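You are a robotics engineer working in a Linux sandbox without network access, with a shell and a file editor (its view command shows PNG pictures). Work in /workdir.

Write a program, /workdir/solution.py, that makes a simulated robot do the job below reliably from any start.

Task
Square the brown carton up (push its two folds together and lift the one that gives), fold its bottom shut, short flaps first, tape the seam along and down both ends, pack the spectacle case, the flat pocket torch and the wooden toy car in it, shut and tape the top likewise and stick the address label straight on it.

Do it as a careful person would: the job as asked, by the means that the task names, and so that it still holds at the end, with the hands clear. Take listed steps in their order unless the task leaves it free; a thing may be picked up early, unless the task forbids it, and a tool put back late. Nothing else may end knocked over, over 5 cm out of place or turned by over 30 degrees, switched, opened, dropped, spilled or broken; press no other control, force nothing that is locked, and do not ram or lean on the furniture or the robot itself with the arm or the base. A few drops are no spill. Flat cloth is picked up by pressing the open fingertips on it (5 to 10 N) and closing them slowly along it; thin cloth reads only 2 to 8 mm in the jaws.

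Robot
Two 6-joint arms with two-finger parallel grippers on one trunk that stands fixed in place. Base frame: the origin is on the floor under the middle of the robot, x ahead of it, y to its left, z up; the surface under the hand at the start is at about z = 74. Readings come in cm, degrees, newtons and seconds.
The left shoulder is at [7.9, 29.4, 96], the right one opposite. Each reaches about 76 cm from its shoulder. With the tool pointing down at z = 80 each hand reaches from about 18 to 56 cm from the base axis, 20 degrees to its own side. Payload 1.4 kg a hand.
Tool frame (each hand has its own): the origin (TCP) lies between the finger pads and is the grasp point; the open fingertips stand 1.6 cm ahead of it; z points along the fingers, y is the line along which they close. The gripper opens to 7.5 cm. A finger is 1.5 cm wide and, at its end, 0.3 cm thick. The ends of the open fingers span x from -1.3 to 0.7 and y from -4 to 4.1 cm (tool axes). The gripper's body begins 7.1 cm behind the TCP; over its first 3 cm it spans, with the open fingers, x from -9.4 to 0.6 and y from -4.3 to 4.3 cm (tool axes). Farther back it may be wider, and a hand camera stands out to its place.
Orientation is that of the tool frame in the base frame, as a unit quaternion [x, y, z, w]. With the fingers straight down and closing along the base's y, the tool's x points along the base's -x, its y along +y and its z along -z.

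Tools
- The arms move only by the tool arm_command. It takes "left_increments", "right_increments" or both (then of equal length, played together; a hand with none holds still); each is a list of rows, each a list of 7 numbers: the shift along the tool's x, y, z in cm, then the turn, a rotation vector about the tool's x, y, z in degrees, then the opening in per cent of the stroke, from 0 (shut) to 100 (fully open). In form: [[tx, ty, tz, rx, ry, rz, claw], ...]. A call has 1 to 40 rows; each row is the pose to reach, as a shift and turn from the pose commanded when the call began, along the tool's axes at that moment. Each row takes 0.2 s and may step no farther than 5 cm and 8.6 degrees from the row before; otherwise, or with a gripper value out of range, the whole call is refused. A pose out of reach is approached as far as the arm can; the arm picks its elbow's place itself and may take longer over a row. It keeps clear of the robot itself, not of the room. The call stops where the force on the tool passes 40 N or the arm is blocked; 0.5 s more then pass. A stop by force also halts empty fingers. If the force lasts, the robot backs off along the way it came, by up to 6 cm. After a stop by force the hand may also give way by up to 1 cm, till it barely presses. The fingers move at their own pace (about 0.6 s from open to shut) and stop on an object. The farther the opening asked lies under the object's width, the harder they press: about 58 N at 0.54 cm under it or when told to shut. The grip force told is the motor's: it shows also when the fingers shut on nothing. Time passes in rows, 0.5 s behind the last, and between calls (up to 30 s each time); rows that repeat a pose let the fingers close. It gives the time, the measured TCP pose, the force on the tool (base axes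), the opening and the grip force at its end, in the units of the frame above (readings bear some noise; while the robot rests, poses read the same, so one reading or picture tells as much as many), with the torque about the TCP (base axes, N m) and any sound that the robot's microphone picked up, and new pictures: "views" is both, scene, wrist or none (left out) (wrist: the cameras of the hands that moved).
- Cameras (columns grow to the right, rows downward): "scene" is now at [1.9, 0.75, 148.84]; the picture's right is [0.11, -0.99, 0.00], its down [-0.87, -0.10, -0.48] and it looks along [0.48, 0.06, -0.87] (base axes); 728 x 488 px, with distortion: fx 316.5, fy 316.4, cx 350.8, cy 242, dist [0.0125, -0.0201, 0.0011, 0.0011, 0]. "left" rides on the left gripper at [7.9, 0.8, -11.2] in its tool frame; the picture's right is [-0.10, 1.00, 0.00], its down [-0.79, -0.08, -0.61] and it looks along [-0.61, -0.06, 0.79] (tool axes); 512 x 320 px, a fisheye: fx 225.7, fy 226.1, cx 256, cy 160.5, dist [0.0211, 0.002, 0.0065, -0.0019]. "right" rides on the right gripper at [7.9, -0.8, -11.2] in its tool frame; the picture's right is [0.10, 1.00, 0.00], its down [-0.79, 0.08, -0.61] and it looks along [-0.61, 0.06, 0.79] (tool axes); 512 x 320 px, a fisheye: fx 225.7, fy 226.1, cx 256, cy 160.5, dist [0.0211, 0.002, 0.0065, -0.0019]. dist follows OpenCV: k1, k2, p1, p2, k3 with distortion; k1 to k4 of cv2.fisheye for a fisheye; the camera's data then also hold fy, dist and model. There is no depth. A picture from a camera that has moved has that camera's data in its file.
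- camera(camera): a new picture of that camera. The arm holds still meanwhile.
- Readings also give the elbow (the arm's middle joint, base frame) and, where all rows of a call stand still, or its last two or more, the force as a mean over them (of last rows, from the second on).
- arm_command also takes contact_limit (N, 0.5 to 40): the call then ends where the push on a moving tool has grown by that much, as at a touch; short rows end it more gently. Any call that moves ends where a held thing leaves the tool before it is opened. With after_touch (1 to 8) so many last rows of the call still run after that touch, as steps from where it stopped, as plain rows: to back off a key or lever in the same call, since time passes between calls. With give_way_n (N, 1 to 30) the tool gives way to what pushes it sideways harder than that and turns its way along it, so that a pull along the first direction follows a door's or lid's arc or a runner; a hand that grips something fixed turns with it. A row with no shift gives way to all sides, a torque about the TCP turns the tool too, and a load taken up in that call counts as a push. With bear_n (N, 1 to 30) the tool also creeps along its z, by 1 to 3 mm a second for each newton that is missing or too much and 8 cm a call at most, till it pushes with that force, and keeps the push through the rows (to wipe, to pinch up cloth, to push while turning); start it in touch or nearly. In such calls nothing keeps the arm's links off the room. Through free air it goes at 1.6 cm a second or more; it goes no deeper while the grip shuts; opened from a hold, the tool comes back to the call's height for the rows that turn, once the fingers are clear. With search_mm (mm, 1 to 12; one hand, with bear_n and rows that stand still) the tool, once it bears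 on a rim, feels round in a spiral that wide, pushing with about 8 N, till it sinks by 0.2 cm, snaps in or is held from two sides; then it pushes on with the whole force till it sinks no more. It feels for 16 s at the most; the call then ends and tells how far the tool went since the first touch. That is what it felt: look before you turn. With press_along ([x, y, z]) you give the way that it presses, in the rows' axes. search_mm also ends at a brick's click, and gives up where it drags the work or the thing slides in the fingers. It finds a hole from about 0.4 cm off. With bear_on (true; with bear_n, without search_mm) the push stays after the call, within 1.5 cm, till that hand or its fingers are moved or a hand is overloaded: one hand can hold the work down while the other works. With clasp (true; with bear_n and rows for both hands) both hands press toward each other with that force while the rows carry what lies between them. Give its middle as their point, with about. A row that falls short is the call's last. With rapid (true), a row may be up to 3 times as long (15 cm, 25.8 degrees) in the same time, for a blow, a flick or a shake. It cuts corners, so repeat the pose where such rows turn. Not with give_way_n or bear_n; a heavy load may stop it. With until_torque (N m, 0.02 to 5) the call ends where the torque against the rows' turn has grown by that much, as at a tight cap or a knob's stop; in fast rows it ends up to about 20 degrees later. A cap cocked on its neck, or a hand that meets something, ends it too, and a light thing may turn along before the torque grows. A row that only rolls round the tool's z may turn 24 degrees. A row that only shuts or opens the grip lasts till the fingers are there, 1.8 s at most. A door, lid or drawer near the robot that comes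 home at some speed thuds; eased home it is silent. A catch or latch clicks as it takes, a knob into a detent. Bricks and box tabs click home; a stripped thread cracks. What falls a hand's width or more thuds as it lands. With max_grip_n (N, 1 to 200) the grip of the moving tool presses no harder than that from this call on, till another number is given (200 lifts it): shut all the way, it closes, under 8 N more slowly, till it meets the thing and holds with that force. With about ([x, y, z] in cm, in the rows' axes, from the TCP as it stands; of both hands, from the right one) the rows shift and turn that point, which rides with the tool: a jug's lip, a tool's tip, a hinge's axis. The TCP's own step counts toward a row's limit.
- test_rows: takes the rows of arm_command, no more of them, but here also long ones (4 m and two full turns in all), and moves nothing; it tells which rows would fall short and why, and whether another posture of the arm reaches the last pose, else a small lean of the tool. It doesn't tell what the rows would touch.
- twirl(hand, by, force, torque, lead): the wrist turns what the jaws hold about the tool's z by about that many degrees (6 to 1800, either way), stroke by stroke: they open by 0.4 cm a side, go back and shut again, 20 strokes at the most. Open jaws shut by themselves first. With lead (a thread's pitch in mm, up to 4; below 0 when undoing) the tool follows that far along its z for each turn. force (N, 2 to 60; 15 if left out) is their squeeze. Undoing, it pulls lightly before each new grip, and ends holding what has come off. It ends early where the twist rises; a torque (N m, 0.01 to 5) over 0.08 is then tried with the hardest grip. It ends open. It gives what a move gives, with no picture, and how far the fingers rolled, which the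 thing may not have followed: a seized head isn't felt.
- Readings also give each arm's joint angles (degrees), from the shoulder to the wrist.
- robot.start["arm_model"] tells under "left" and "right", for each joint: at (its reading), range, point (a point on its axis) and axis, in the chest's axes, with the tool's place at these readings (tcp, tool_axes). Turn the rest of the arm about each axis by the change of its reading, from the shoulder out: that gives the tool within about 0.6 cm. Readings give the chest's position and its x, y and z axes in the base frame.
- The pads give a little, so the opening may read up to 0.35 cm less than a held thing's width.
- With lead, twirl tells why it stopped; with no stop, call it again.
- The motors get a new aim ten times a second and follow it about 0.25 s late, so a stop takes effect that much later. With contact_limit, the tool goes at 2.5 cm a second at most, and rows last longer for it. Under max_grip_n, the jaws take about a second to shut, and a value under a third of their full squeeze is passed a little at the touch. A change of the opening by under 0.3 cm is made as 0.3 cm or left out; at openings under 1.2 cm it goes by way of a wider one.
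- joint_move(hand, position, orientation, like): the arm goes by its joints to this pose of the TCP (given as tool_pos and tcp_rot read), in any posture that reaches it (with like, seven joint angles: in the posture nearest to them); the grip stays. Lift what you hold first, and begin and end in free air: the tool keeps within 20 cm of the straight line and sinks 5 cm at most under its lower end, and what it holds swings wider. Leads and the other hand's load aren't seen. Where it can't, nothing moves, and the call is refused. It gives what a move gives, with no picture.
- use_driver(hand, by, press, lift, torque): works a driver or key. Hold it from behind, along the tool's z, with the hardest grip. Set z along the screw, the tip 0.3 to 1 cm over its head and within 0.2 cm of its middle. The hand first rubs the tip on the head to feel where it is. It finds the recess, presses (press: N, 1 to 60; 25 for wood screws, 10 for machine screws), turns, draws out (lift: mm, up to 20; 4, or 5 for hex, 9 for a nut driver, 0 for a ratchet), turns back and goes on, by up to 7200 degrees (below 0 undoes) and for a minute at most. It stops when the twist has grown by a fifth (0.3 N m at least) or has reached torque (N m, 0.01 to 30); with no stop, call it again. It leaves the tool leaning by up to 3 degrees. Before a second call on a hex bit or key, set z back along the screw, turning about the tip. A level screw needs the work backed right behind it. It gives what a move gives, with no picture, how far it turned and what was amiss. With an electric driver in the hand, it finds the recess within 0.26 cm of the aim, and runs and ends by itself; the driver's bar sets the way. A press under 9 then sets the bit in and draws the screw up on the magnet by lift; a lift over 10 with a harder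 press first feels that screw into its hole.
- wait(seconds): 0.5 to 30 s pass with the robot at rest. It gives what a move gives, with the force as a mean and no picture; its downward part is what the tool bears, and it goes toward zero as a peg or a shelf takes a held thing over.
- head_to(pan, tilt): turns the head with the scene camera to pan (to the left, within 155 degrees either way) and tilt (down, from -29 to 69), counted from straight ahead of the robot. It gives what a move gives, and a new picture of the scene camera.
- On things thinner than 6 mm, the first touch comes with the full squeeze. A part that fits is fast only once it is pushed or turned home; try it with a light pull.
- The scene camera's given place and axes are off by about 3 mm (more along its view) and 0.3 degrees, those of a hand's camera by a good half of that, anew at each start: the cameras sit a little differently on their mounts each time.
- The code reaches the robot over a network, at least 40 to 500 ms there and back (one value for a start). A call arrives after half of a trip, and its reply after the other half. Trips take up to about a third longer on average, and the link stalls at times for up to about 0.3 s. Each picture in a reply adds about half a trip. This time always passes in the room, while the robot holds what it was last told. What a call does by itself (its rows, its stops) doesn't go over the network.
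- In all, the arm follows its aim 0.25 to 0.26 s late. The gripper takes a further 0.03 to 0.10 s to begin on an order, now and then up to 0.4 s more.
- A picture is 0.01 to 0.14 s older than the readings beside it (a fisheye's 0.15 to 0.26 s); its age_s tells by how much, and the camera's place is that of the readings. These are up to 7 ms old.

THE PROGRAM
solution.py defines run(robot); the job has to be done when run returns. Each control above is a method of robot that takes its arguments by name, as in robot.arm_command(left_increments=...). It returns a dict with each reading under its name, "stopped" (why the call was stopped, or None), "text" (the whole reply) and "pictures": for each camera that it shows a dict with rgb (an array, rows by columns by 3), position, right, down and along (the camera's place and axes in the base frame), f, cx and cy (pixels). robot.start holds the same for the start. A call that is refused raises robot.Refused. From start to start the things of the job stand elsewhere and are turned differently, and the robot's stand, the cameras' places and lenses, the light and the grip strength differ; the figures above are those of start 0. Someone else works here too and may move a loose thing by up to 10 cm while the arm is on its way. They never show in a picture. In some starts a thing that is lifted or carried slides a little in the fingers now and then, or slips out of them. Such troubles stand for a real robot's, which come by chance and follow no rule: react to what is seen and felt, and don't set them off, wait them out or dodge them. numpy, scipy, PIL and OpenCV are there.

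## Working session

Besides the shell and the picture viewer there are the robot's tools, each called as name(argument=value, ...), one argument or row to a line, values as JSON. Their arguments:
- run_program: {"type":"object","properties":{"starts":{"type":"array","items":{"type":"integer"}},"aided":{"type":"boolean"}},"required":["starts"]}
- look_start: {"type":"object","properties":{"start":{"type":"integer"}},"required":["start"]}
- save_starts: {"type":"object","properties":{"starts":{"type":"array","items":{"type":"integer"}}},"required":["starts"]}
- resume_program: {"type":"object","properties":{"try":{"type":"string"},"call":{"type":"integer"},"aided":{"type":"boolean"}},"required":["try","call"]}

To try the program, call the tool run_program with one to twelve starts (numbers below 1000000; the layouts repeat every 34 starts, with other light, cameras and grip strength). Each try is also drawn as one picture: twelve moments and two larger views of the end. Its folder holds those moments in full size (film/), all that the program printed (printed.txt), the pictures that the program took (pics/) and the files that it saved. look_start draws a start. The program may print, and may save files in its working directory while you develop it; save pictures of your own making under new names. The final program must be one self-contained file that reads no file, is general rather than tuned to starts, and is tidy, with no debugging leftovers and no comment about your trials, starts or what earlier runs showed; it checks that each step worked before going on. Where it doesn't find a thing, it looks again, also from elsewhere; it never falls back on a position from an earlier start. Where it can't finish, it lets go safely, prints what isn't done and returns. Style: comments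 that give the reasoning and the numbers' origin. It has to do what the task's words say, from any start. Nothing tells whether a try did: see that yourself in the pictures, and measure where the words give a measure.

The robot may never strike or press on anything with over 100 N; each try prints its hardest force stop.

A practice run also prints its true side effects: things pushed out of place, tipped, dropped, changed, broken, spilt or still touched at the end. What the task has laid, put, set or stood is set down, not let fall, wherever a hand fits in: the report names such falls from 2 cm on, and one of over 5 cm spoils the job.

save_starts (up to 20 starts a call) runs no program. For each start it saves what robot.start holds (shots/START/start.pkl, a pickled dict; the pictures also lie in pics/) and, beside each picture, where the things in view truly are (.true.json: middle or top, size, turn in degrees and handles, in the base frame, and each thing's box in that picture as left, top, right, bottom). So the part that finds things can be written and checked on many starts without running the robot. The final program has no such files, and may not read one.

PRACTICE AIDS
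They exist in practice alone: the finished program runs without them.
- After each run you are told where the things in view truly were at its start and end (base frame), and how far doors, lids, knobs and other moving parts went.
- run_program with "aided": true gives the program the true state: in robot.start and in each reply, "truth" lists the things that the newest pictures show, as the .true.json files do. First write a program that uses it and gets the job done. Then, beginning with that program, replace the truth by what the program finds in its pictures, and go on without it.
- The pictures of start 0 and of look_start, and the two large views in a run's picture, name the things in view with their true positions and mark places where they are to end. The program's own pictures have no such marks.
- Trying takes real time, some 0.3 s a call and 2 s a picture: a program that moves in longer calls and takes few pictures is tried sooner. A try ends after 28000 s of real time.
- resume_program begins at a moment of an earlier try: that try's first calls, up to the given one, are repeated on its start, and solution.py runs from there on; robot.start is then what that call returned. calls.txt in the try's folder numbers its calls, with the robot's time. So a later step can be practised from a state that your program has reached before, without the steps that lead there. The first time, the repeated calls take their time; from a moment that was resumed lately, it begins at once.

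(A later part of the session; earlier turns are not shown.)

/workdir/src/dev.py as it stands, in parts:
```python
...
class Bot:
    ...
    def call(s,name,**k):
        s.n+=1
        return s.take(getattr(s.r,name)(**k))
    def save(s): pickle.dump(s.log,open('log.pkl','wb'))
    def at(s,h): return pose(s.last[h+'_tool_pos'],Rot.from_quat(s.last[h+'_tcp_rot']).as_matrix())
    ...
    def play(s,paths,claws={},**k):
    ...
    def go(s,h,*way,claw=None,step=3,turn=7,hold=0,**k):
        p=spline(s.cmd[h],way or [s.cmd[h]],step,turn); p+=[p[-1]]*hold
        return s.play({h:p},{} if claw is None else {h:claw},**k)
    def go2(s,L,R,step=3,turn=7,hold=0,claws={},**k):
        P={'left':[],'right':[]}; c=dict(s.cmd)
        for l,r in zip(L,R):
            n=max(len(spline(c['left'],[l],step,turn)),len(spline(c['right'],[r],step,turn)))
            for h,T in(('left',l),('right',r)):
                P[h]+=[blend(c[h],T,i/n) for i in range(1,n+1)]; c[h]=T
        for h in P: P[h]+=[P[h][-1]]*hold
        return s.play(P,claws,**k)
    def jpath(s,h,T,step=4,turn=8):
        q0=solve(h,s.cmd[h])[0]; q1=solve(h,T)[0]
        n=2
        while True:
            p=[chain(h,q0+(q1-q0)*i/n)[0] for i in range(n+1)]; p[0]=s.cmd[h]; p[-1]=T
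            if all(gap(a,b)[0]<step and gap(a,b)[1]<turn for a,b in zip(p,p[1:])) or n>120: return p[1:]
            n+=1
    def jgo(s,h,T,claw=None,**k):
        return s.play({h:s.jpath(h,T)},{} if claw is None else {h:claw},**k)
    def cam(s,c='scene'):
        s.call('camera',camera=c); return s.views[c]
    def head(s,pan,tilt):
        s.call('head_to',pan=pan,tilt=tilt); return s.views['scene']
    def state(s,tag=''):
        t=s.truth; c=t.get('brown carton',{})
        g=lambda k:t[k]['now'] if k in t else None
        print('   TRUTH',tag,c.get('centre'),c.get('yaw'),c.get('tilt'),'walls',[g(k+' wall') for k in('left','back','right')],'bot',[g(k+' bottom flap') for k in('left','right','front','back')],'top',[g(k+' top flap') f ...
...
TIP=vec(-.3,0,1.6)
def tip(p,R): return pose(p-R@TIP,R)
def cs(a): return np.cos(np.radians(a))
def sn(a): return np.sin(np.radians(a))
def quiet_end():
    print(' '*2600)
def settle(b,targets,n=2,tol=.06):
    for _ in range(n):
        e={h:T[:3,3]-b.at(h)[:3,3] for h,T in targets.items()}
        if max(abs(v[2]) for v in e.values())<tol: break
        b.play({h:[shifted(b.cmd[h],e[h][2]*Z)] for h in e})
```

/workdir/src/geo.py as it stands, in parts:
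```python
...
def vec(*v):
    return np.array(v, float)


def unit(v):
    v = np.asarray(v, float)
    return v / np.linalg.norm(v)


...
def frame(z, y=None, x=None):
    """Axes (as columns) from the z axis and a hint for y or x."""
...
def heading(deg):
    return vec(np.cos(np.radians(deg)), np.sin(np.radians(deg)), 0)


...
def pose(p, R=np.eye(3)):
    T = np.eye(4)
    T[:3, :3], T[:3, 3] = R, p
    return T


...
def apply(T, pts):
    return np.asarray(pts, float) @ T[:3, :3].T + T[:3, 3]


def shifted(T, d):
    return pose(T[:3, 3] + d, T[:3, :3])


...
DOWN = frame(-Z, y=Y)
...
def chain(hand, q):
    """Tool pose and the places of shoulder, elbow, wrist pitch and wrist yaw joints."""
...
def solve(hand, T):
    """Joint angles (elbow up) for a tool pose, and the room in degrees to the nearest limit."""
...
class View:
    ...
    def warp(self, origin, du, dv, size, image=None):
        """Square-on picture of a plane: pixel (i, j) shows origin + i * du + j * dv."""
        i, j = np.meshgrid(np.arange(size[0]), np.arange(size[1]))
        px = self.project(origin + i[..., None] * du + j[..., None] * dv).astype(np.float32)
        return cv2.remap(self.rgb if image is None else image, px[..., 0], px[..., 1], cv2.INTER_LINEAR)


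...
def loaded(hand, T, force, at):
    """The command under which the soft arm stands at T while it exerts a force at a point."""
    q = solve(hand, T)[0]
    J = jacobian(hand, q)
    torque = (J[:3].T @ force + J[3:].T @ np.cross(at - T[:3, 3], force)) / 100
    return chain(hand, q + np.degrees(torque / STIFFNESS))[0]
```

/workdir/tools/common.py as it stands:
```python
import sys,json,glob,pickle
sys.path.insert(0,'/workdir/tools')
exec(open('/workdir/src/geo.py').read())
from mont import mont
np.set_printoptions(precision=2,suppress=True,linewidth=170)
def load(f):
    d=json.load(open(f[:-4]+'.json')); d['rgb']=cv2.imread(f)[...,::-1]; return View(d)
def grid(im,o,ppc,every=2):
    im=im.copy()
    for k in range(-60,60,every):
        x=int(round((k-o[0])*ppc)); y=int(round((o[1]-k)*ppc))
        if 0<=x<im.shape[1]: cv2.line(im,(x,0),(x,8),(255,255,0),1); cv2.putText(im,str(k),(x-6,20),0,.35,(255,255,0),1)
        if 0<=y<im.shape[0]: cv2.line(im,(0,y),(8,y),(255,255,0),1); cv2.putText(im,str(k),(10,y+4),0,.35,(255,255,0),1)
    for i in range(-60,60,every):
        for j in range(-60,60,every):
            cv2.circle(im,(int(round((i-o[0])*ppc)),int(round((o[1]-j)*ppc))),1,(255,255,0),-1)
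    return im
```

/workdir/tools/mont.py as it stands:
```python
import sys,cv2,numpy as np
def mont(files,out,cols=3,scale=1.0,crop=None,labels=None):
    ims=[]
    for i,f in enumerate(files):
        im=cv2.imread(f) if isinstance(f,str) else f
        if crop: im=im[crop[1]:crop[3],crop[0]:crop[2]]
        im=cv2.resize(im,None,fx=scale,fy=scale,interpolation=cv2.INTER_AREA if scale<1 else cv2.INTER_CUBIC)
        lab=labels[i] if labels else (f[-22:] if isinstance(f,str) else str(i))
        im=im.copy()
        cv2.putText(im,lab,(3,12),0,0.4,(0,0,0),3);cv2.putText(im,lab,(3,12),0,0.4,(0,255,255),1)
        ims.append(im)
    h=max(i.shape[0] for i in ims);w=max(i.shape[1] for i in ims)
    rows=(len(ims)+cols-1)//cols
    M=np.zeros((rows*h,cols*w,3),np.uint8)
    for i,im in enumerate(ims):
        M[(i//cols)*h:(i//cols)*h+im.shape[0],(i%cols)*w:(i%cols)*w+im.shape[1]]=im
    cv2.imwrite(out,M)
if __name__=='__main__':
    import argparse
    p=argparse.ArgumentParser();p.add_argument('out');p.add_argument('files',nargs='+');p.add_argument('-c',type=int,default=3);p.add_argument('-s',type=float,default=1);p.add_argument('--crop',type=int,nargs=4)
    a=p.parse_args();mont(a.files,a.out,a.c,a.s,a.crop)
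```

run_program(
  starts=[0],
  aided=true,
)

```text
start 0: the program ran to its end; ended at 77 s after 53 calls; force stops 0; side effects: none; picture: runs/011_start0/film.png
truly, at the start (base frame, cm): brown carton middle [37.0, -12.0, 74.2], turned -90.0 degrees; spectacle case middle [32.8, 26.2, 75.7], turned -44.0 degrees; brown carton inside top [32.5, -12.0, 82.3], turned -90.0 degrees; flat pocket torch middle [51.1, 25.9, 75.5], turned 157.0 degrees; wooden toy car middle [27.4, 6.9, 75.9], turned -165.0 degrees; address label middle [56.5, 13.0, 81.5], turned -90.0 degrees; brown carton left bottom flap middle [28.3, -9.0, 74.8], turned to 0.0 degrees (shut 90.0, open 0.0); brown carton front bottom flap middle [27.9, -12.0, 74.2], turned to 0.0 degrees (shut 90.0, open 0.0); brown carton left wall middle [37.0, -9.0, 74.8], turned to 2.0 degrees (shut 90.0, open 0.0); brown carton back bottom flap middle [27.9, -28.0, 75.1], turned to 0.0 degrees (shut 90.0, open 0.0); label feeder middle [59.1, 13.0, 77.7], turned -90.0 degrees; brown carton left top flap middle [45.7, -9.0, 74.8], turned to 0.0 degrees (shut 90.0, open 0.0); brown carton back wall middle [37.0, -28.0, 75.1], turned to 178.0 degrees (shut 90.0, open 0.0); brown carton front top flap middle [46.1, -12.0, 74.2], turned to 0.0 degrees (shut 90.0, open 0.0); brown carton back top flap middle [46.1, -28.0, 75.1], turned to 0.0 degrees (shut 90.0, open 0.0)
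truly, at the end (base frame, cm): brown carton middle [37.5, -10.1, 74.2], turned -92.0 degrees; spectacle case middle [32.8, 26.2, 75.7], turned -44.0 degrees; brown carton inside top [33.0, -9.9, 82.3], turned -92.0 degrees; flat pocket torch middle [51.1, 25.9, 75.5], turned 157.0 degrees; wooden toy car middle [27.4, 6.9, 75.9], turned -165.0 degrees; address label middle [56.5, 13.0, 81.5], turned -90.0 degrees; brown carton left wall middle [37.6, -7.0, 74.8], turned to 2.0 degrees (shut 90.0, open 0.0); brown carton right wall middle [36.7, -29.1, 74.5], turned to 2.0 degrees (shut 90.0, open 0.0); brown carton left bottom flap middle [28.9, -6.7, 74.8], turned to 0.1 degrees (shut 90.0, open 0.0); brown carton back wall middle [36.8, -26.0, 75.1], turned to 178.0 degrees (shut 90.0, open 0.0); brown carton right bottom flap middle [27.9, -28.7, 74.5], turned to 0.2 degrees (shut 90.0, open 0.0); brown carton left top flap middle [46.4, -7.4, 74.8], turned to 0.1 degrees (shut 90.0, open 0.0); brown carton front bottom flap middle [28.4, -9.7, 74.2], turned to 0.3 degrees (shut 90.0, open 0.0); brown carton back top flap middle [45.9, -26.4, 75.1], turned to 0.1 degrees (shut 90.0, open 0.0); brown carton back bottom flap middle [27.7, -25.6, 75.1], turned to 0.2 degrees (shut 90.0, open 0.0); brown carton front top flap middle [46.6, -10.5, 74.2], turned to 0.3 degrees (shut 90.0, open 0.0)
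truly, parts that move: brown carton left bottom flap turns from 90 (shut) to 0 (open) degrees: 0 at the start, 0 to 0.1 on the way, 0.1 at the end; brown carton front bottom flap turns from 90 (shut) to 0 (open) degrees: 0 at the start, 0 to 0.3 on the way, 0.3 at the end; brown carton left wall turns from 90 (shut) to 0 (open) degrees: 2 at the start, 2 to 3.1 on the way, 2 at the end; brown carton back bottom flap turns from 90 (shut) to 0 (open) degrees: 0 at the start, 0 to 0.2 on the way, 0.2 at the end; brown carton left top flap turns from 90 (shut) to 0 (open) degrees: 0 at the start, 0 to 0.1 on the way, 0.1 at the end; brown carton back wall turns from 90 (shut) to 0 (open) degrees: 178 at the start, 176.8 to 178 on the way, 178 at the end; brown carton front top flap turns from 90 (shut) to 0 (open) degrees: 0 at the start, 0 to 0.4 on the way, 0.3 at the end; brown carton back top flap turns from 90 (shut) to 0 (open) degrees: 0 at the start, 0 to 0.1 on the way, 0.1 at the end
```

```bash
cd /workdir; grep -E "TRUTH \(|tips|stopped" $(./last)/printed.txt | sed 's/bot .*//; s/ \+/ /g' | cut -c1-150 | paste - - 
```

```text
 TRUTH (0.2, 0.75, 0) [37.0, -11.3, 74.2] -90.0 0 walls [2.0, 178.0, None] 	 tips [-0.12 0.24 0.13] [-0.03 -0.22 -0.09] [-2.6 1.9 -0.5] [ 3.1 -1.5 -0.7]
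 TRUTH (0.2, 0.75, 6) [37.0, -11.3, 74.2] -90.0 0 walls [2.0, 178.0, 2.0] 	 tips [-0.12 0.08 0.2 ] [-0.09 -0.07 0.02] [2. 5.2 1.2] [-0.9 -6.4 -1.2]
 TRUTH (0.2, 0.75, 15) [37.1, -11.3, 74.2] -91.0 0 walls [2.0, 178.0, 2.0] 	 tips [-0.01 -0.14 0.33] [-0.42 0.2 0.01] [ 0. 15.4 0.3] [ 0.2 -14.9 0.6]
 TRUTH (0.2, 0.75, 24) [37.2, -11.3, 74.2] -91.0 0 walls [2.0, 178.0, 2.0] 	 tips [ 0.13 -0.32 0.42] [-0.64 0.56 0.05] [ 2.5 21.2 1.7] [ -0.8 -24.9 0.1]
 TRUTH (0.2, 0.75, 33) [37.2, -11.3, 74.3] -92.0 0 walls [3.1, 176.8, 3.1] 	 tips [ 0.23 -0.56 0.7 ] [-0.94 0.85 0.18] [-2.8 33.7 0.4] [ -2.6 -29.9 0.2]
 TRUTH (0.2, 0.95, 0) [37.1, -10.9, 74.2] -90.0 0 walls [2.0, 178.0, 2.0] 	 tips [-0.1 0.22 -0.09] [-0.01 -0.23 -0.08] [-1.5 1.8 1.8] [ 2.1 -4.1 -1.7]
 TRUTH (0.2, 0.95, 6) [37.2, -10.9, 74.2] -91.0 0 walls [2.0, 178.0, 2.0] 	 tips [-0.08 0.06 -0.03] [-0.07 -0.06 0.01] [-2.7 7.1 0.3] [-1.2 -5.2 0.4]
 TRUTH (0.2, 0.95, 15) [37.2, -10.8, 74.2] -91.0 0 walls [2.3, 177.7, 2.3] 	 tips [-0. -0.12 0.15] [-0.33 0.24 0.04] [ 1.1 14. 0.7] [ 0.6 -16.8 -0.3]
 TRUTH (0.2, 0.95, 24) [37.3, -10.8, 74.2] -92.0 0 walls [2.5, 177.5, 2.5] 	 tips [ 0.12 -0.38 0.4 ] [-0.68 0.51 0.06] [-1. 24.2 -0.5] [ -1. -23.3 0.4]
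 TRUTH (0.2, 0.95, 33) [37.2, -10.8, 74.2] -92.0 0 walls [2.7, 177.3, 2.7] 	 tips [ 0.1 -0.54 0.51] [-0.93 0.92 0.15] [ 2.6 30.6 2. ] [ -0.2 -33.2 -0.4]
 TRUTH (0.35, 0.85, 0) [37.3, -10.5, 74.2] -91.0 0 walls [2.0, 178.0, 2.0] 	 tips [-0.07 0.21 -0.07] [-0.17 -0.23 0.06] [-2.3 1.9 0.9] [ 1.3 -2. -1.1]
 TRUTH (0.35, 0.85, 6) [37.4, -10.4, 74.2] -92.0 0 walls [2.0, 178.0, 2.0] 	 tips [-0.04 0.11 0.01] [-0.15 0.03 0.14] [1.2 5.8 3.8] [ 0.8 -7.9 -0.4]
 TRUTH (0.35, 0.85, 15) [37.4, -10.4, 74.2] -92.0 0 walls [2.1, 177.9, 2.1] 	 tips [ 0.03 -0.16 0.13] [-0.3 0.23 0.14] [-1.4 16.5 -0.8] [ -2.1 -13.7 0.1]
 TRUTH (0.35, 0.85, 24) [37.4, -10.4, 74.2] -92.0 0 walls [2.4, 177.6, 2.4] 	 tips [ 0.02 -0.33 0.22] [-0.58 0.59 0.23] [ 0.9 23.1 0.7] [ -1.6 -22.5 0.8]
 TRUTH (0.35, 0.85, 33) [37.4, -10.3, 74.2] -93.0 0 walls [2.9, 177.1, 2.9] 	 tips [ 0.08 -0.46 0.34] [-1.09 0.97 0.36] [ 1.3 31.6 -0.4] [ -2.4 -30.5 0.9]
 TRUTH (0.35, 0.65, 0) [37.4, -10.4, 74.2] -93.0 0 walls [2.0, 178.0, 2.0] 	 tips [ 0.08 0.24 -0.07] [-0.08 -0.21 -0.09] [-1.5 1.6 2.1] [ 1.3 -3.2 -1.5]
 TRUTH (0.35, 0.65, 6) [37.4, -10.4, 74.2] -93.0 0 walls [2.0, 178.0, 2.0] 	 tips [0.02 0.06 0.04] [-0.15 -0.1 -0.03] [-1. 7.7 -0.4] [ 0.6 -5.7 -1.2]
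 TRUTH (0.35, 0.65, 15) [37.3, -10.3, 74.3] -93.0 0 walls [2.0, 178.0, 2.0] 	 tips [-0. -0.14 0.24] [-0.42 0.24 0.01] [-2.4 14.6 -0.6] [ -0.1 -14.7 -0.7]
 TRUTH (0.35, 0.65, 24) [37.4, -10.2, 74.2] -93.0 0 walls [2.1, 177.9, 2.1] 	 tips [ 0.16 -0.31 0.32] [-0.62 0.56 0.01] [-0.6 23.1 -0.7] [ -0.5 -22.6 -0.6]
 TRUTH (0.35, 0.65, 33) [37.4, -10.2, 74.2] -94.0 0 walls [2.7, 177.3, 2.7] 	 tips [ 0.21 -0.49 0.43] [-1.07 0.93 0.09] [ 0.1 31.5 -0.9] [ -2.1 -31.7 -0.3]
 TRUTH (0.1, 0.55, 0) [37.5, -9.7, 74.2] -92.0 0 walls [2.0, 178.0, 2.0] 	 tips [-0.11 0.41 -0.04] [-0.14 -0.03 -0.01] [-0.7 3.9 3.7] [ 1.2 -2. -0.2]
 TRUTH (0.1, 0.55, 6) [37.6, -9.7, 74.2] -93.0 0 walls [2.0, 178.0, 2.0] 	 tips [-0.12 0.25 0.05] [-0.2 0.15 0.17] [0. 7.3 4.1] [-1.8 -3.6 -0.3]
 TRUTH (0.1, 0.55, 15) [37.7, -9.8, 74.2] -93.0 0 walls [2.0, 178.0, 2.0] 	 tips [ 0.07 -0.05 0.14] [-0.33 0.33 0.21] [-2.2 16.3 1.3] [ -0.3 -14.4 0.8]
 TRUTH (0.1, 0.55, 24) [37.6, -9.7, 74.2] -94.0 0 walls [2.0, 178.0, 2.0] 	 tips [ 0.1 -0.29 0.3 ] [-0.69 0.6 0.22] [ 1.4 22.6 1.4] [ -0.1 -23.6 1.2]
 TRUTH (0.1, 0.55, 33) [37.7, -9.7, 74.2] -94.0 0 walls [2.5, 177.5, 2.5] 	 tips [ 0.18 -0.52 0.4 ] [-0.95 0.93 0.31] [ 1.9 29.9 0.1] [ -3.5 -29.8 -0.5]
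```

```bash
cd /workdir; cat > src/e5.py <<'E'
def run(robot):
    b=Bot(robot)
    b.head(-10,55)
    b.jgo('left',pose([40,20,95],DOWN),claw=0)
    b.jgo('right',pose([40,-40,95],DOWN),claw=0)
    tl=30; hl,hr=.25,.9
    b.cam(); b.state()
    c=vec(*b.truth['brown carton']['centre']); r=heading(b.truth['brown carton']['yaw']); a=np.cross(Z,r); c[2]=74
    lf=c-11*r; rf=c+27*r
    RL=frame(-Z*cs(tl)+r*sn(tl),x=-a); RR=frame(-Z*cs(tl)-r*sn(tl),x=-a)
    b.go2([tip(lf-1.5*r+5*Z,RL)],[tip(rf+2*r+5*Z,RR)])
    b.go2([tip(lf-1.5*r+.1*Z,RL)],[tip(rf+2*r-.7*Z,RR)],step=1,hold=2)
    zl=apply(b.at('left'),TIP)[2]+hl; zr=apply(b.at('right'),TIP)[2]+hr
    pl=lf+(zl-74)*Z; pr=rf+(zr-74)*Z
    b.go2([tip(pl-1.2*r,RL)],[tip(pr+1.2*r,RR)],step=1)
    settle(b,{'left':tip(pl,RL),'right':tip(pr,RR)})
    pl=pl+(b.cmd['left'][2,3]-tip(pl,RL)[2,3])*Z; pr=pr+(b.cmd['right'][2,3]-tip(pr,RR)[2,3])*Z
    b.go2([tip(pl,RL)],[tip(pr,RR)],step=.5)
    for ph,F in [(2,8),(2,24),(4,24),(7,20),(12,14),(20,10),(35,7),(50,5),(70,4),(90,4),(100,4)]:
        p=pr+16*(r*(cs(ph)-cs(2))+Z*(sn(ph)-sn(2))); d=unit(p-pl)
        b.go2([loaded('left',tip(pl,RL),F*r*cs(ph/2),pl)],[loaded('right',tip(p,RR),-F*d,p)],step=1,views='both' if ph>30 else 'scene'); b.state((ph,F))
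        print('   tips',apply(b.at('left'),TIP)-pl,apply(b.at('right'),TIP)-p,b.F('left'),b.F('right'))
        if b.last['stopped']: break
    b.go('right',shifted(b.cmd['right'],8*r+4*Z),step=1,views='scene'); b.state('(off')
    b.call('wait',seconds=5); b.cam(); b.state('(5s')
    b.save(); quiet_end()
E
cat src/geo.py src/dev.py src/e5.py > solution.py
```

```text
(no output)
```

run_program(
  starts=[0],
  aided=true,
)

```text
start 0: the program ran to its end; ended at 36 s after 24 calls; force stops 0; side effects: lost carton left is still touched; picture: runs/012_start0/film.png
truly, at the start (base frame, cm): brown carton middle [37.0, -12.0, 74.2], turned -90.0 degrees; spectacle case middle [32.8, 26.2, 75.7], turned -44.0 degrees; brown carton inside top [32.5, -12.0, 82.3], turned -90.0 degrees; flat pocket torch middle [51.1, 25.9, 75.5], turned 157.0 degrees; wooden toy car middle [27.4, 6.9, 75.9], turned -165.0 degrees; address label middle [56.5, 13.0, 81.5], turned -90.0 degrees; brown carton left bottom flap middle [28.3, -9.0, 74.8], turned to 0.0 degrees (shut 90.0, open 0.0); brown carton front bottom flap middle [27.9, -12.0, 74.2], turned to 0.0 degrees (shut 90.0, open 0.0); brown carton left wall middle [37.0, -9.0, 74.8], turned to 2.0 degrees (shut 90.0, open 0.0); brown carton back bottom flap middle [27.9, -28.0, 75.1], turned to 0.0 degrees (shut 90.0, open 0.0); label feeder middle [59.1, 13.0, 77.7], turned -90.0 degrees; brown carton left top flap middle [45.7, -9.0, 74.8], turned to 0.0 degrees (shut 90.0, open 0.0); brown carton back wall middle [37.0, -28.0, 75.1], turned to 178.0 degrees (shut 90.0, open 0.0); brown carton front top flap middle [46.1, -12.0, 74.2], turned to 0.0 degrees (shut 90.0, open 0.0); brown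 carton back top flap middle [46.1, -28.0, 75.1], turned to 0.0 degrees (shut 90.0, open 0.0)
truly, at the end (base frame, cm): brown carton middle [36.5, -12.3, 74.2], turned -94.0 degrees; spectacle case middle [32.8, 26.2, 75.7], turned -44.0 degrees; brown carton inside top [32.0, -12.0, 82.3], turned -94.0 degrees; flat pocket torch middle [51.1, 25.9, 75.5], turned 157.0 degrees; wooden toy car middle [27.4, 6.9, 75.9], turned -165.0 degrees; address label middle [56.5, 13.0, 81.5], turned -90.0 degrees; brown carton left wall middle [36.9, -7.2, 79.8], turned to 41.4 degrees (shut 90.0, open 0.0); brown carton back wall middle [35.6, -24.3, 85.1], turned to 138.6 degrees (shut 90.0, open 0.0); brown carton left bottom flap middle [28.1, -6.6, 79.8], turned to 0.0 degrees (shut 90.0, open 0.0); brown carton left top flap middle [45.6, -7.9, 79.7], turned to 1.4 degrees (shut 90.0, open 0.0); brown carton back top flap middle [44.8, -24.9, 85.1], turned to 0.0 degrees (shut 90.0, open 0.0); brown carton front bottom flap middle [27.4, -11.7, 74.2], turned to 0.2 degrees (shut 90.0, open 0.0); brown carton back bottom flap middle [26.5, -23.6, 85.1], turned to 0.0 degrees (shut 90.0, open 0.0); brown carton right wall middle [35.3, -29.4, 79.5], turned to 41.4 degrees (shut 90.0, open 0.0); brown carton right top flap middle [44.0, -30.0, 79.5], turned to 0.0 degrees (shut 90.0, open 0.0); brown carton right bottom flap middle [26.6, -28.8, 79.5], turned to -0.0 degrees (shut 90.0, open 0.0)
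truly, parts that move: brown carton left bottom flap turns from 90 (shut) to 0 (open) degrees: 0 at the start, 0 to 0 on the way, 0 at the end; brown carton front bottom flap turns from 90 (shut) to 0 (open) degrees: 0 at the start, 0 to 0.2 on the way, 0.2 at the end; brown carton left wall turns from 90 (shut) to 0 (open) degrees: 2 at the start, 2 to 107.8 on the way, 41.4 at the end; brown carton back bottom flap turns from 90 (shut) to 0 (open) degrees: 0 at the start, 0 to 0 on the way, 0 at the end; brown carton left top flap turns from 90 (shut) to 0 (open) degrees: 0 at the start, 0 to 5.5 on the way, 1.4 at the end; brown carton back wall turns from 90 (shut) to 0 (open) degrees: 178 at the start, 72.2 to 178 on the way, 138.6 at the end; brown carton front top flap turns from 90 (shut) to 0 (open) degrees: 0 at the start, 0 to 0.1 on the way, 0.1 at the end; brown carton back top flap turns from 90 (shut) to 0 (open) degrees: 0 at the start, 0 to 0 on the way, 0 at the end
```

```bash
cd /workdir; grep -E "TRUTH \(|tips|stopped" $(./last)/printed.txt | sed 's/bot .*//; s/ \+/ /g' | cut -c1-150 | paste - - 
```

```text
 TRUTH (2, 8) [37.0, -11.3, 74.2] -90.0 0 walls [2.0, 178.0, None] 	 tips [-0.08 0.2 0.04] [-0.11 -0.05 -0.19] [-0.2 9.3 -0.3] [ 0.6 -9.1 -0.2]
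 TRUTH (2, 24) [37.1, -11.2, 74.2] -91.0 0 walls [2.5, 177.5, None] 	 tips [ 0.08 -0.13 0.27] [-0.62 0.51 -0.09] [-0.4 24. 0.1] [ -0.1 -23.6 -0.6]
 TRUTH (4, 24) [37.1, -11.2, 74.2] -91.0 0 walls [4.0, 176.0, None] 	 tips [ 0.11 -0.13 0.28] [-0.62 0.47 -0.2 ] [ 1.8 22.7 0.8] [ -0.1 -24.1 -1.1]
 TRUTH (7, 20) [37.1, -11.2, 74.2] -91.0 0 walls [6.7, 173.3, None] 	 tips [0.14 0.01 0.14] [-0.51 0.37 -0.25] [ 2. 18.3 3.4] [ -0.2 -19. -0.3]
 TRUTH (12, 14) [37.2, -11.3, 74.2] -91.0 0 walls [11.6, 168.4, None] 	 tips [0.2 0.1 0.13] [-0.32 0.11 -0.32] [ 0.4 13.2 -0.1] [ 0.5 -13.3 0. ]
 TRUTH (20, 10) [37.2, -11.4, 74.2] -91.0 0 walls [19.3, 160.7, None] 	 tips [0.19 0.14 0.01] [-0.33 -0.09 -0.37] [-1.4 11. 0.6] [-0.7 -8.9 1.1]
 TRUTH (35, 7) [37.1, -11.5, 74.2] -91.0 0 walls [34.7, 145.3, 34.7] 	 tips [ 0.23 0.14 -0.03] [-0.34 -0.14 -0.2 ] [2.2 6.3 0.7] [ 1.1 -7.9 1.7]
 TRUTH (50, 5) [37.1, -11.5, 74.2] -91.0 0 walls [49.1, 130.9, 49.1] 	 tips [ 0.2 0.21 -0.11] [-0.23 -0.19 -0.28] [2. 7. 2.5] [ 1.6 -6. 3.6]
 TRUTH (70, 4) [37.1, -11.5, 74.2] -91.0 0 walls [69.7, 110.4, 69.6] 	 tips [ 0.19 0.31 -0.21] [-0.12 0.1 0.01] [1.3 3.8 0.7] [ 2. -5.2 4.1]
 TRUTH (90, 4) [37.0, -11.6, 74.2] -92.0 0 walls [90.7, 89.4, 90.6] 	 tips [ 0.25 0.27 -0.16] [-0.07 0.45 0.29] [ 1.7 2.9 -1.4] [ 1.8 -3.7 4.9]
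 TRUTH (100, 4) [36.3, -13.8, 74.4] -95.0 1 walls [107.8, 72.2, 107.8] 	 tips [ 0.21 0.18 -0.14] [-0.52 0.08 0.04] [ 0. 4.6 -2.1] [ 1.2 -2.8 3.4]
 TRUTH (off [36.5, -12.2, 74.2] -94.0 0 walls [41.5, 138.5, 41.5] 	 TRUTH (5s [36.5, -12.3, 74.2] -94.0 0 walls [41.4, 138.6, 41.4] 
```

```bash
cd /workdir; P=$(./last)/pics; ./py tools/mont.py view/m.png $(ls $P/*_scene.png | tail -7 | head -6) -c 3 -s 1 --crop 100 60 640 440
```

```text
(no output)
```

View /workdir/view/m.png

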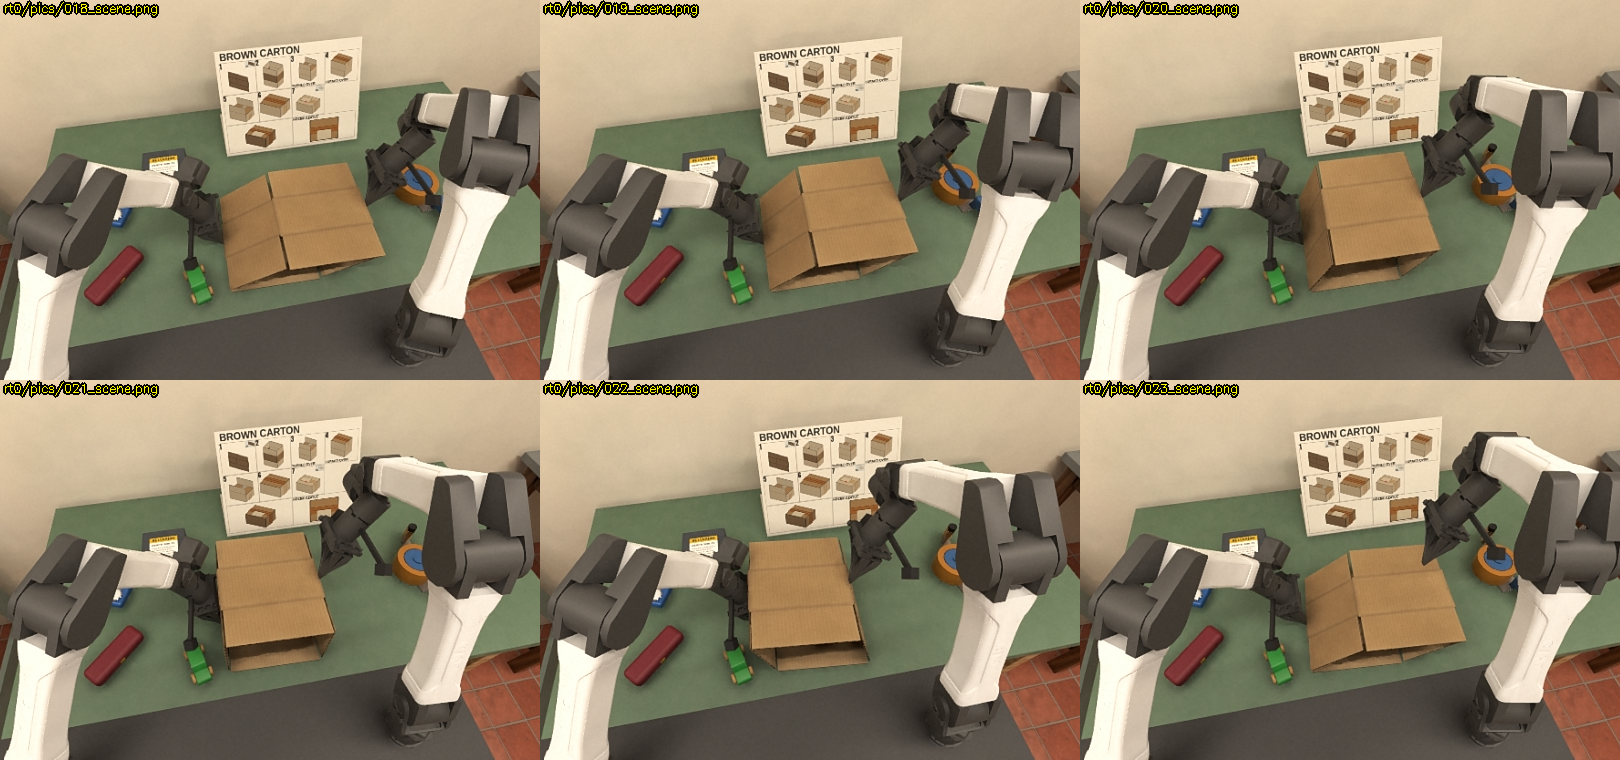

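```bash
cd /workdir
cat >> src/dev.py <<'E'
def gun_pose(p,n,t,th):
    u=n*cs(th)+t*sn(th); v=n*sn(th)-t*cs(th)
    return pose(p,np.column_stack([u,v,np.cross(u,v)]))
def gun_true(g):
    u=heading(g['yaw']); v=np.cross(Z,u)
    return pose(vec(*g['centre'])+14.15*u-5*v,np.column_stack([u,v,Z]))
def grip_on_gun(beta,u=-20.,w=-.5): return pose([u,3.2,w],frame(vec(sn(beta),0,-cs(beta)),y=Y))
E
cat > /tmp/t.py <<'E'
from common import *
exec(open('src/dev.py').read())
for beta in (0,20,35,50):
  for ty in (180,200,220):
    t=heading(ty)
    print(beta,ty,[[int(solve('right',gun_pose(vec(x,-15,76.3),-Z,t,th)@grip_on_gun(beta))[1]) for th in(-45,-20,0,20,45,70)] for x in (30,45)])
E
./py /tmp/t.py
```

```text
0 180 [[2, -9, -19, -25, -31, -36], [-21, -36, -50, -71, -67, -62]]
0 200 [[-5, -19, -28, -36, -46, -59], [-33, -51, -73, -72, -68, -79]]
0 220 [[-16, -28, -37, -46, -66, -60], [-50, -73, -74, -72, -77, -95]]
20 180 [[-1, 16, 18, 19, -5, -45], [15, 17, 18, -9, -43, -76]]
20 200 [[17, 12, 4, -9, -37, -51], [8, -4, -31, -42, -73, -101]]
20 220 [[-1, -8, -16, -29, -52, -54], [-25, -43, -51, -57, -91, -116]]
35 180 [[-4, 24, 30, 18, -13, -46], [19, 29, 27, -20, -57, -95]]
35 200 [[22, 27, 14, -4, -43, -50], [22, 18, -13, -37, -84, -118]]
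35 220 [[9, 5, -4, -23, -47, -59], [-2, -17, -39, -58, -99, -130]]
50 180 [[-1, 22, 24, 12, -26, -48], [15, 24, 22, -22, -72, -112]]
50 200 [[14, 34, 18, -4, -41, -59], [32, 30, -5, -41, -94, -132]]
50 220 [[21, 17, 4, -19, -44, -72], [22, 2, -30, -58, -106, -141]]
```

```bash
cd /workdir; cat > /tmp/t.py <<'E'
from common import *
ims=[]
for s in (3,8):
    V=load(f'shots/{s}/pics/000_scene.png'); ppc=4
    # x up, y left
    im=V.warp(vec(100,60,74),-Y/ppc,-X/ppc,(150*ppc,90*ppc))[...,::-1].copy()
    for x in range(10,100,10):
        cv2.putText(im,str(x),(2,(100-x)*ppc+4),0,.4,(255,255,0),1)
        for y in range(-90,61,10): cv2.circle(im,((60-y)*ppc,(100-x)*ppc),1,(255,255,0),-1)
    for y in range(-80,61,20): cv2.putText(im,str(y),((60-y)*ppc-8,12),0,.4,(255,255,0),1)
    ims.append(im)
mont(ims,'view/m.png',2)
E
./py /tmp/t.py
```

```text
(no output)
```

View /workdir/view/m.png

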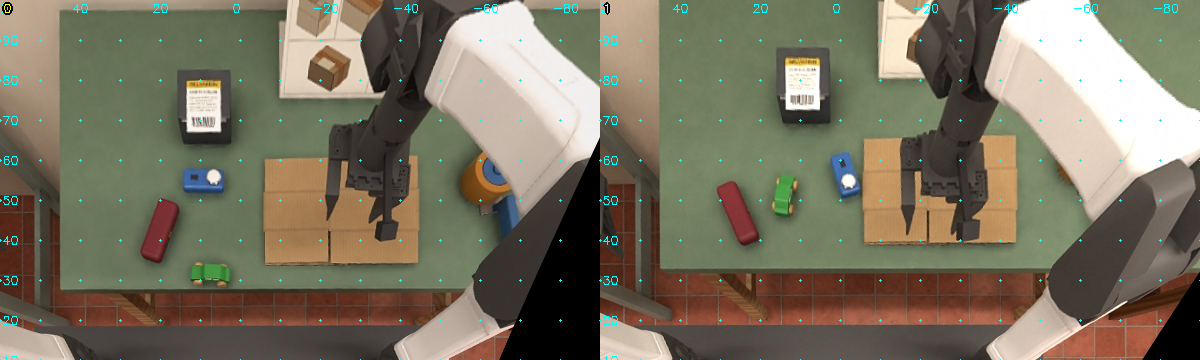

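```bash
cd /workdir; cat > src/e6.py <<'E'
def run(robot):
    b=Bot(robot)
    b.head(-40,55)
    b.jgo('right',chain('right',vec(0,10,0,65,0,0))[0],claw=100,views='both')
    g=b.truth['blue tape gun']; print(g); G=gun_true(g); H=grip_on_gun(35,u=-20,w=-.7)
    T=G@H; print(solve('right',T))
    b.jgo('right',T@pose([0,0,-12]))
    b.go('right',T,step=2,views='wrist')
    b.go('right',claw=0,hold=5,views='both')
    b.go('right',shifted(T,18*Z),step=1.5,views='both'); print(b.truth['blue tape gun'])
    RL=frame(-Z*cs(30)-Y*sn(30),x=-X)
    b.jgo('left',tip(vec(45,-9,80),RL),claw=0)
    b.go('left',tip(vec(45,-9,74.3),RL),step=1)
    b.head(-20,66)
    t=-X; y=-24
    def gp(x,z,th): return gun_pose(vec(x,y,z),-Z,t,th)@H
    b.jgo('right',gp(47,85,-20),turn=4,views='both') if False else b.play({'right':b.jpath('right',gp(47,85,-20),2,4)},views='both')
    print(b.truth['blue tape gun'])
    b.go('right',gp(47,77,-20),step=1,hold=2,views='scene')
    b.go('right',gp(47,75.6,-20),step=.5,hold=2,views='scene'); b.cam('left')
    for x in (45,42,38,33):
        b.go('right',gp(x,75.4,-20),step=.7,hold=2,views='scene'); print(b.last['right_wrist_torque'],b.truth['blue tape gun']['centre'],b.truth['blue tape gun']['tilt'])
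    b.cam('left')
    b.go('right',gp(28,75,-50),step=.7,turn=3,hold=2,views='scene')
    for z,th in ((73,-55),(70,-55),(69,-45),(69,-35),(68,-30)):
        b.go('right',gp(26.5,z,th),step=.7,turn=3,hold=2,views='scene'); print(b.last['right_wrist_torque'],b.truth['blue tape gun']['centre'],b.truth['blue tape gun']['tilt'])
    b.go('right',gp(22,72,-30),step=.7,hold=2,views='scene')
    b.go('right',gp(22,85,-30),step=1,hold=2,views='scene'); b.cam('left')
    b.save(); quiet_end()
E
cat src/geo.py src/dev.py src/e6.py > solution.py
```

```text
(no output)
```

run_program(
  starts=[3],
  aided=true,
)

```text
start 3: the program ran to its end; ended at 51 s after 27 calls; force stops 0; side effects: lost carton left is still touched; lost gun is still touched; picture: runs/013_start3/film.png
truly, at the start (base frame, cm): brown carton middle [47.0, -17.0, 74.2], turned -90.0 degrees; spectacle case middle [41.6, 19.4, 75.7], turned -20.0 degrees; brown carton inside top [42.5, -17.0, 82.3], turned -90.0 degrees; flat pocket torch middle [54.1, 8.8, 75.5], turned -91.0 degrees; wooden toy car middle [31.1, 7.2, 75.9], turned 86.0 degrees; address label middle [66.5, 8.0, 81.5], turned -90.0 degrees; brown carton front bottom flap middle [37.9, -17.0, 74.2], turned to 0.0 degrees (shut 90.0, open 0.0); brown carton left bottom flap middle [38.3, -14.0, 74.8], turned to 0.0 degrees (shut 90.0, open 0.0); brown carton back bottom flap middle [37.9, -33.0, 75.1], turned to 0.0 degrees (shut 90.0, open 0.0); brown carton left wall middle [47.0, -14.0, 74.8], turned to 2.0 degrees (shut 90.0, open 0.0); brown carton back wall middle [47.0, -33.0, 75.1], turned to 178.0 degrees (shut 90.0, open 0.0); brown carton left top flap middle [55.7, -14.0, 74.8], turned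 to 0.0 degrees (shut 90.0, open 0.0); brown carton front top flap middle [56.1, -17.0, 74.2], turned to 0.0 degrees (shut 90.0, open 0.0); brown carton back top flap middle [56.1, -33.0, 75.1], turned to 0.0 degrees (shut 90.0, open 0.0)
truly, at the end (base frame, cm): brown carton middle [47.0, -17.1, 74.2], turned -90.0 degrees; spectacle case middle [41.6, 19.4, 75.7], turned -20.0 degrees; brown carton inside top [42.5, -17.1, 82.3], turned -90.0 degrees; flat pocket torch middle [54.1, 8.8, 75.5], turned -91.0 degrees; wooden toy car middle [31.1, 7.2, 75.9], turned 86.0 degrees; address label middle [66.5, 8.0, 81.5], turned -90.0 degrees; brown carton left wall middle [47.0, -14.1, 74.8], turned to 2.0 degrees (shut 90.0, open 0.0); brown carton left bottom flap middle [38.3, -14.1, 74.8], turned to 0.0 degrees (shut 90.0, open 0.0); blue tape gun middle [26.3, -24.0, 89.3], turned 0.0 degrees; brown carton front bottom flap middle [37.9, -17.1, 74.2], turned to 0.0 degrees (shut 90.0, open 0.0); brown carton left top flap middle [55.8, -14.1, 74.8], turned to 0.0 degrees (shut 90.0, open 0.0); brown carton front top flap middle [56.1, -17.1, 74.2], turned to -0.0 degrees (shut 90.0, open 0.0); brown carton back wall middle [47.0, -33.1, 75.1], turned to 178.0 degrees (shut 90.0, open 0.0); brown carton back bottom flap middle [37.9, -33.1, 75.1], turned to 0.5 degrees (shut 90.0, open 0.0); brown carton back top flap middle [56.1, -33.1, 75.1], turned to 0.0 degrees (shut 90.0, open 0.0); label feeder middle [69.1, 8.0, 77.7], turned -90.0 degrees
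truly, parts that move: brown carton front bottom flap turns from 90 (shut) to 0 (open) degrees: 0 at the start, 0 to 0 on the way, 0 at the end; brown carton left bottom flap turns from 90 (shut) to 0 (open) degrees: 0 at the start, 0 to 0 on the way, 0 at the end; brown carton back bottom flap turns from 90 (shut) to 0 (open) degrees: 0 at the start, 0 to 0.6 on the way, 0.5 at the end; brown carton left wall turns from 90 (shut) to 0 (open) degrees: 2 at the start, 2 to 2 on the way, 2 at the end; brown carton back wall turns from 90 (shut) to 0 (open) degrees: 178 at the start, 178 to 178 on the way, 178 at the end; brown carton left top flap turns from 90 (shut) to 0 (open) degrees: 0 at the start, 0 to 0 on the way, 0 at the end; brown carton front top flap turns from 90 (shut) to 0 (open) degrees: 0 at the start, 0 to 0 on the way, -0 at the end; brown carton back top flap turns from 90 (shut) to 0 (open) degrees: 0 at the start, 0 to 0 on the way, 0 at the end
```

```bash
cd /workdir; cat $(./last)/printed.txt | sed 's/ \+/ /g' | cut -c1-230; P=$(./last)/pics; ./py tools/mont.py view/m.png $(ls $P/*_scene.png | tail -15) -c 5 -s 1.25 --crop 230 120 490 400
```

```text
#2 t3 r at [ 39.68 -29.99 99.14] err [-0.04 0.01 -0.16] [ 0. 0.4 -0.3] F [ 2.4 -0.3 1.5] w 7.49 0.0 
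{'name': 'blue tape gun', 'centre': [50.4, -61.6, 76.9], 'size': [30.7, 12.5, 5.8], 'yaw': 10.0, 'tilt': 0, 'foot_top_z': [74.0, 79.8], 'handles': [[41.5, -64.9, 76.9]]}
(array([-46.93, 54.93, -12.99, 27.15, 28.73, -51.52]), np.float64(36.80558030933696))
#3 t6 r at [ 38.11 -65.38 86.18] err [-0.06 0.2 0.15] [-0.1 0.3 -0.3] F [-0.9 2.3 0.6] w 7.49 0.1 
#4 t8 r at [ 44.94 -64.27 76.19] err [-0.01 0.12 -0.01] [ 0.3 -0. 0.2] F [-1.9 2.1 1.2] w 7.49 0.0 
#5 t10 r at [ 44.96 -64.47 76.24] err [ 0.01 -0.08 0.04] [-0.1 -0.1 0.2] F [-2.8 3.2 1.7] w 2.18 55.9 
#6 t13 r at [ 44.16 -64.27 93.64] err [-0.79 0.12 -0.56] [ 0.4 2.4 -0.4] F [-2.1 3.1 -5. ] w 2.18 56.2 
{'name': 'blue tape gun', 'centre': [49.9, -62.3, 93.9], 'size': [30.7, 12.5, 5.8], 'yaw': 6.0, 'tilt': 3, 'foot_top_z': [90.2, 97.6], 'handles': [[40.8, -65.0, 94.2]]}
#7 t18 l at [44.71 -7.95 81.38] err [ 0.01 0.25 -0.01] [ 0.5 -0.4 -0.1] F [-4.7 2.1 0.8] w 0.0 41.8 
#8 t20 l at [44.59 -8.23 76.37] err [-0.11 -0.03 0.68] [-0.6 0.4 -0.2] F [-1.7 1.7 7.6] w 0.0 41.8 
#10 t28 r at [ 42.98 -23.7 103.63] err [-0.19 -0.4 -1.26] [-3.1 1.8 0. ] F [ 2.1 -0.3 -4.2] w 2.18 56.4 
{'name': 'blue tape gun', 'centre': [46.2, -24.9, 98.0], 'size': [30.7, 12.5, 5.8], 'yaw': -10.0, 'tilt': 88, 'foot_top_z': [81.4, 114.6], 'handles': [[41.9, -24.4, 106.5]]}
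#11 t31 r at [ 42.98 -23.32 96.9 ] err [-0.19 -0.02 0.01] [-0.2 0.7 -0.2] F [-0.8 -1.2 3.4] w 2.18 55.8 
#12 t32 r at [ 43.32 -23.09 96.69] err [0.15 0.21 1.2 ] [ 2.9 -1. -0.2] F [-1.1 -1.5 7.7] w 2.18 56.4 
#14 t34 r at [ 41.81 -23.11 96.39] err [0.64 0.19 1.1 ] [ 2.8 -4.4 0.5] F [ 1.5 -0.5 5.4] w 2.18 56.3 
[-0.15, -0.48, -0.02] [45.7, -23.4, 91.5] 94
#15 t36 r at [ 38.85 -23.15 96.42] err [0.68 0.15 1.13] [ 2.9 -4.5 0.2] F [1.9 0.2 4.9] w 2.18 55.8 
[-0.06, -0.43, 0.02] [42.8, -23.5, 91.5] 94
#16 t38 r at [ 34.88 -23.06 96.48] err [0.71 0.24 1.19] [ 3.2 -4. -0.1] F [ 1.4 -0.3 4.6] w 2.18 56.4 
[-0.02, -0.44, 0.03] [38.7, -23.4, 91.5] 94
#17 t41 r at [ 29.94 -23.04 96.51] err [0.77 0.26 1.22] [ 3.7 -4.3 -0.6] F [ 1.6 -1. 5.8] w 2.18 56.3 
[-0.01, -0.46, 0.01] [33.9, -23.5, 91.5] 95
#19 t45 r at [ 21.51 -23.15 93.08] err [6.77 0.15 2.77] [ 1.9 9.3 -0.6] F [0.6 3.1 3.5] w 2.18 56.0 right hand out of reach, approached as far as the arm can: row 14 (row 14: the arm would meet the robot's body; short by
#20 t46 r at [ 21.52 -23.16 93.08] err [9.57 0.14 5.99] [ 1.9 14.2 -0.6] F [-0.2 1.4 3.3] w 2.18 56.0 right hand out of reach, approached as far as the arm can: row 1 (row 1: the arm would meet the robot's body; short by 0
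[0.07, -0.54, 0.11] [26.6, -23.8, 89.3] 92
#21 t46 r at [ 21.52 -23.16 93.08] err [9.57 0.14 8.99] [ 1.9 14.2 -0.6] F [-0.4 1.8 3.2] w 2.18 55.8 right hand out of reach, approached as far as the arm can: row 1 (row 1: the arm would meet the robot's body; short by 0
[0.07, -0.51, 0.11] [26.6, -23.8, 89.3] 92
#22 t47 r at [ 21.52 -23.16 93.08] err [6.9 0.14 7.68] [ 1.8 4.2 -0.8] F [0.1 1.2 3.8] w 2.18 55.7 right hand out of reach, approached as far as the arm can: row 1 (row 1: the arm would meet the robot's body; short by 0
[0.03, -0.52, 0.08] [26.6, -23.9, 89.3] 92
#23 t48 r at [ 21.5 -23.17 93.08] err [3.85 0.13 5.86] [ 1.9 -5.7 -1. ] F [2.4 1. 4.9] w 2.18 55.7 right hand out of reach, approached as far as the arm can: row 1 (row 1: the arm would meet the robot's body; short by 0
[-0.11, -0.43, 0.2] [26.6, -23.9, 89.3] 92
#24 t49 r at [ 21.5 -23.17 93.08] err [2.23 0.13 6.16] [ 1.9 -10.7 -1.1] F [2.8 0.7 5.1] w 2.18 56.1 right hand out of reach, approached as far as the arm can: row 1 (row 1: the arm would meet the robot's body; short by 0
[-0.09, -0.43, 0.18] [26.6, -23.9, 89.3] 92
#25 t50 r at [ 21.5 -23.17 93.08] err [6.73 0.13 2.16] [ 1.9 -10.7 -1.1] F [2.8 2.1 5.6] w 2.18 55.4 right hand out of reach, approached as far as the arm can: row 1 (row 1: the arm would meet the robot's body; short by 0
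 !! margin right -21.2 [-58.43 -21.81 50.46 109.15 42.31 -3.78]
#26 t51 r at [ 21.28 -23.22 93.12] err [ 6.51 0.08 -10.8 ] [ 1.1 -10.6 -0.9] F [1.2 0.2 2.1] w 2.18 56.4 right hand out of reach, approached as far as the arm can: row 1 (row 1: the arm would meet the robot's body; short by 0
 
```

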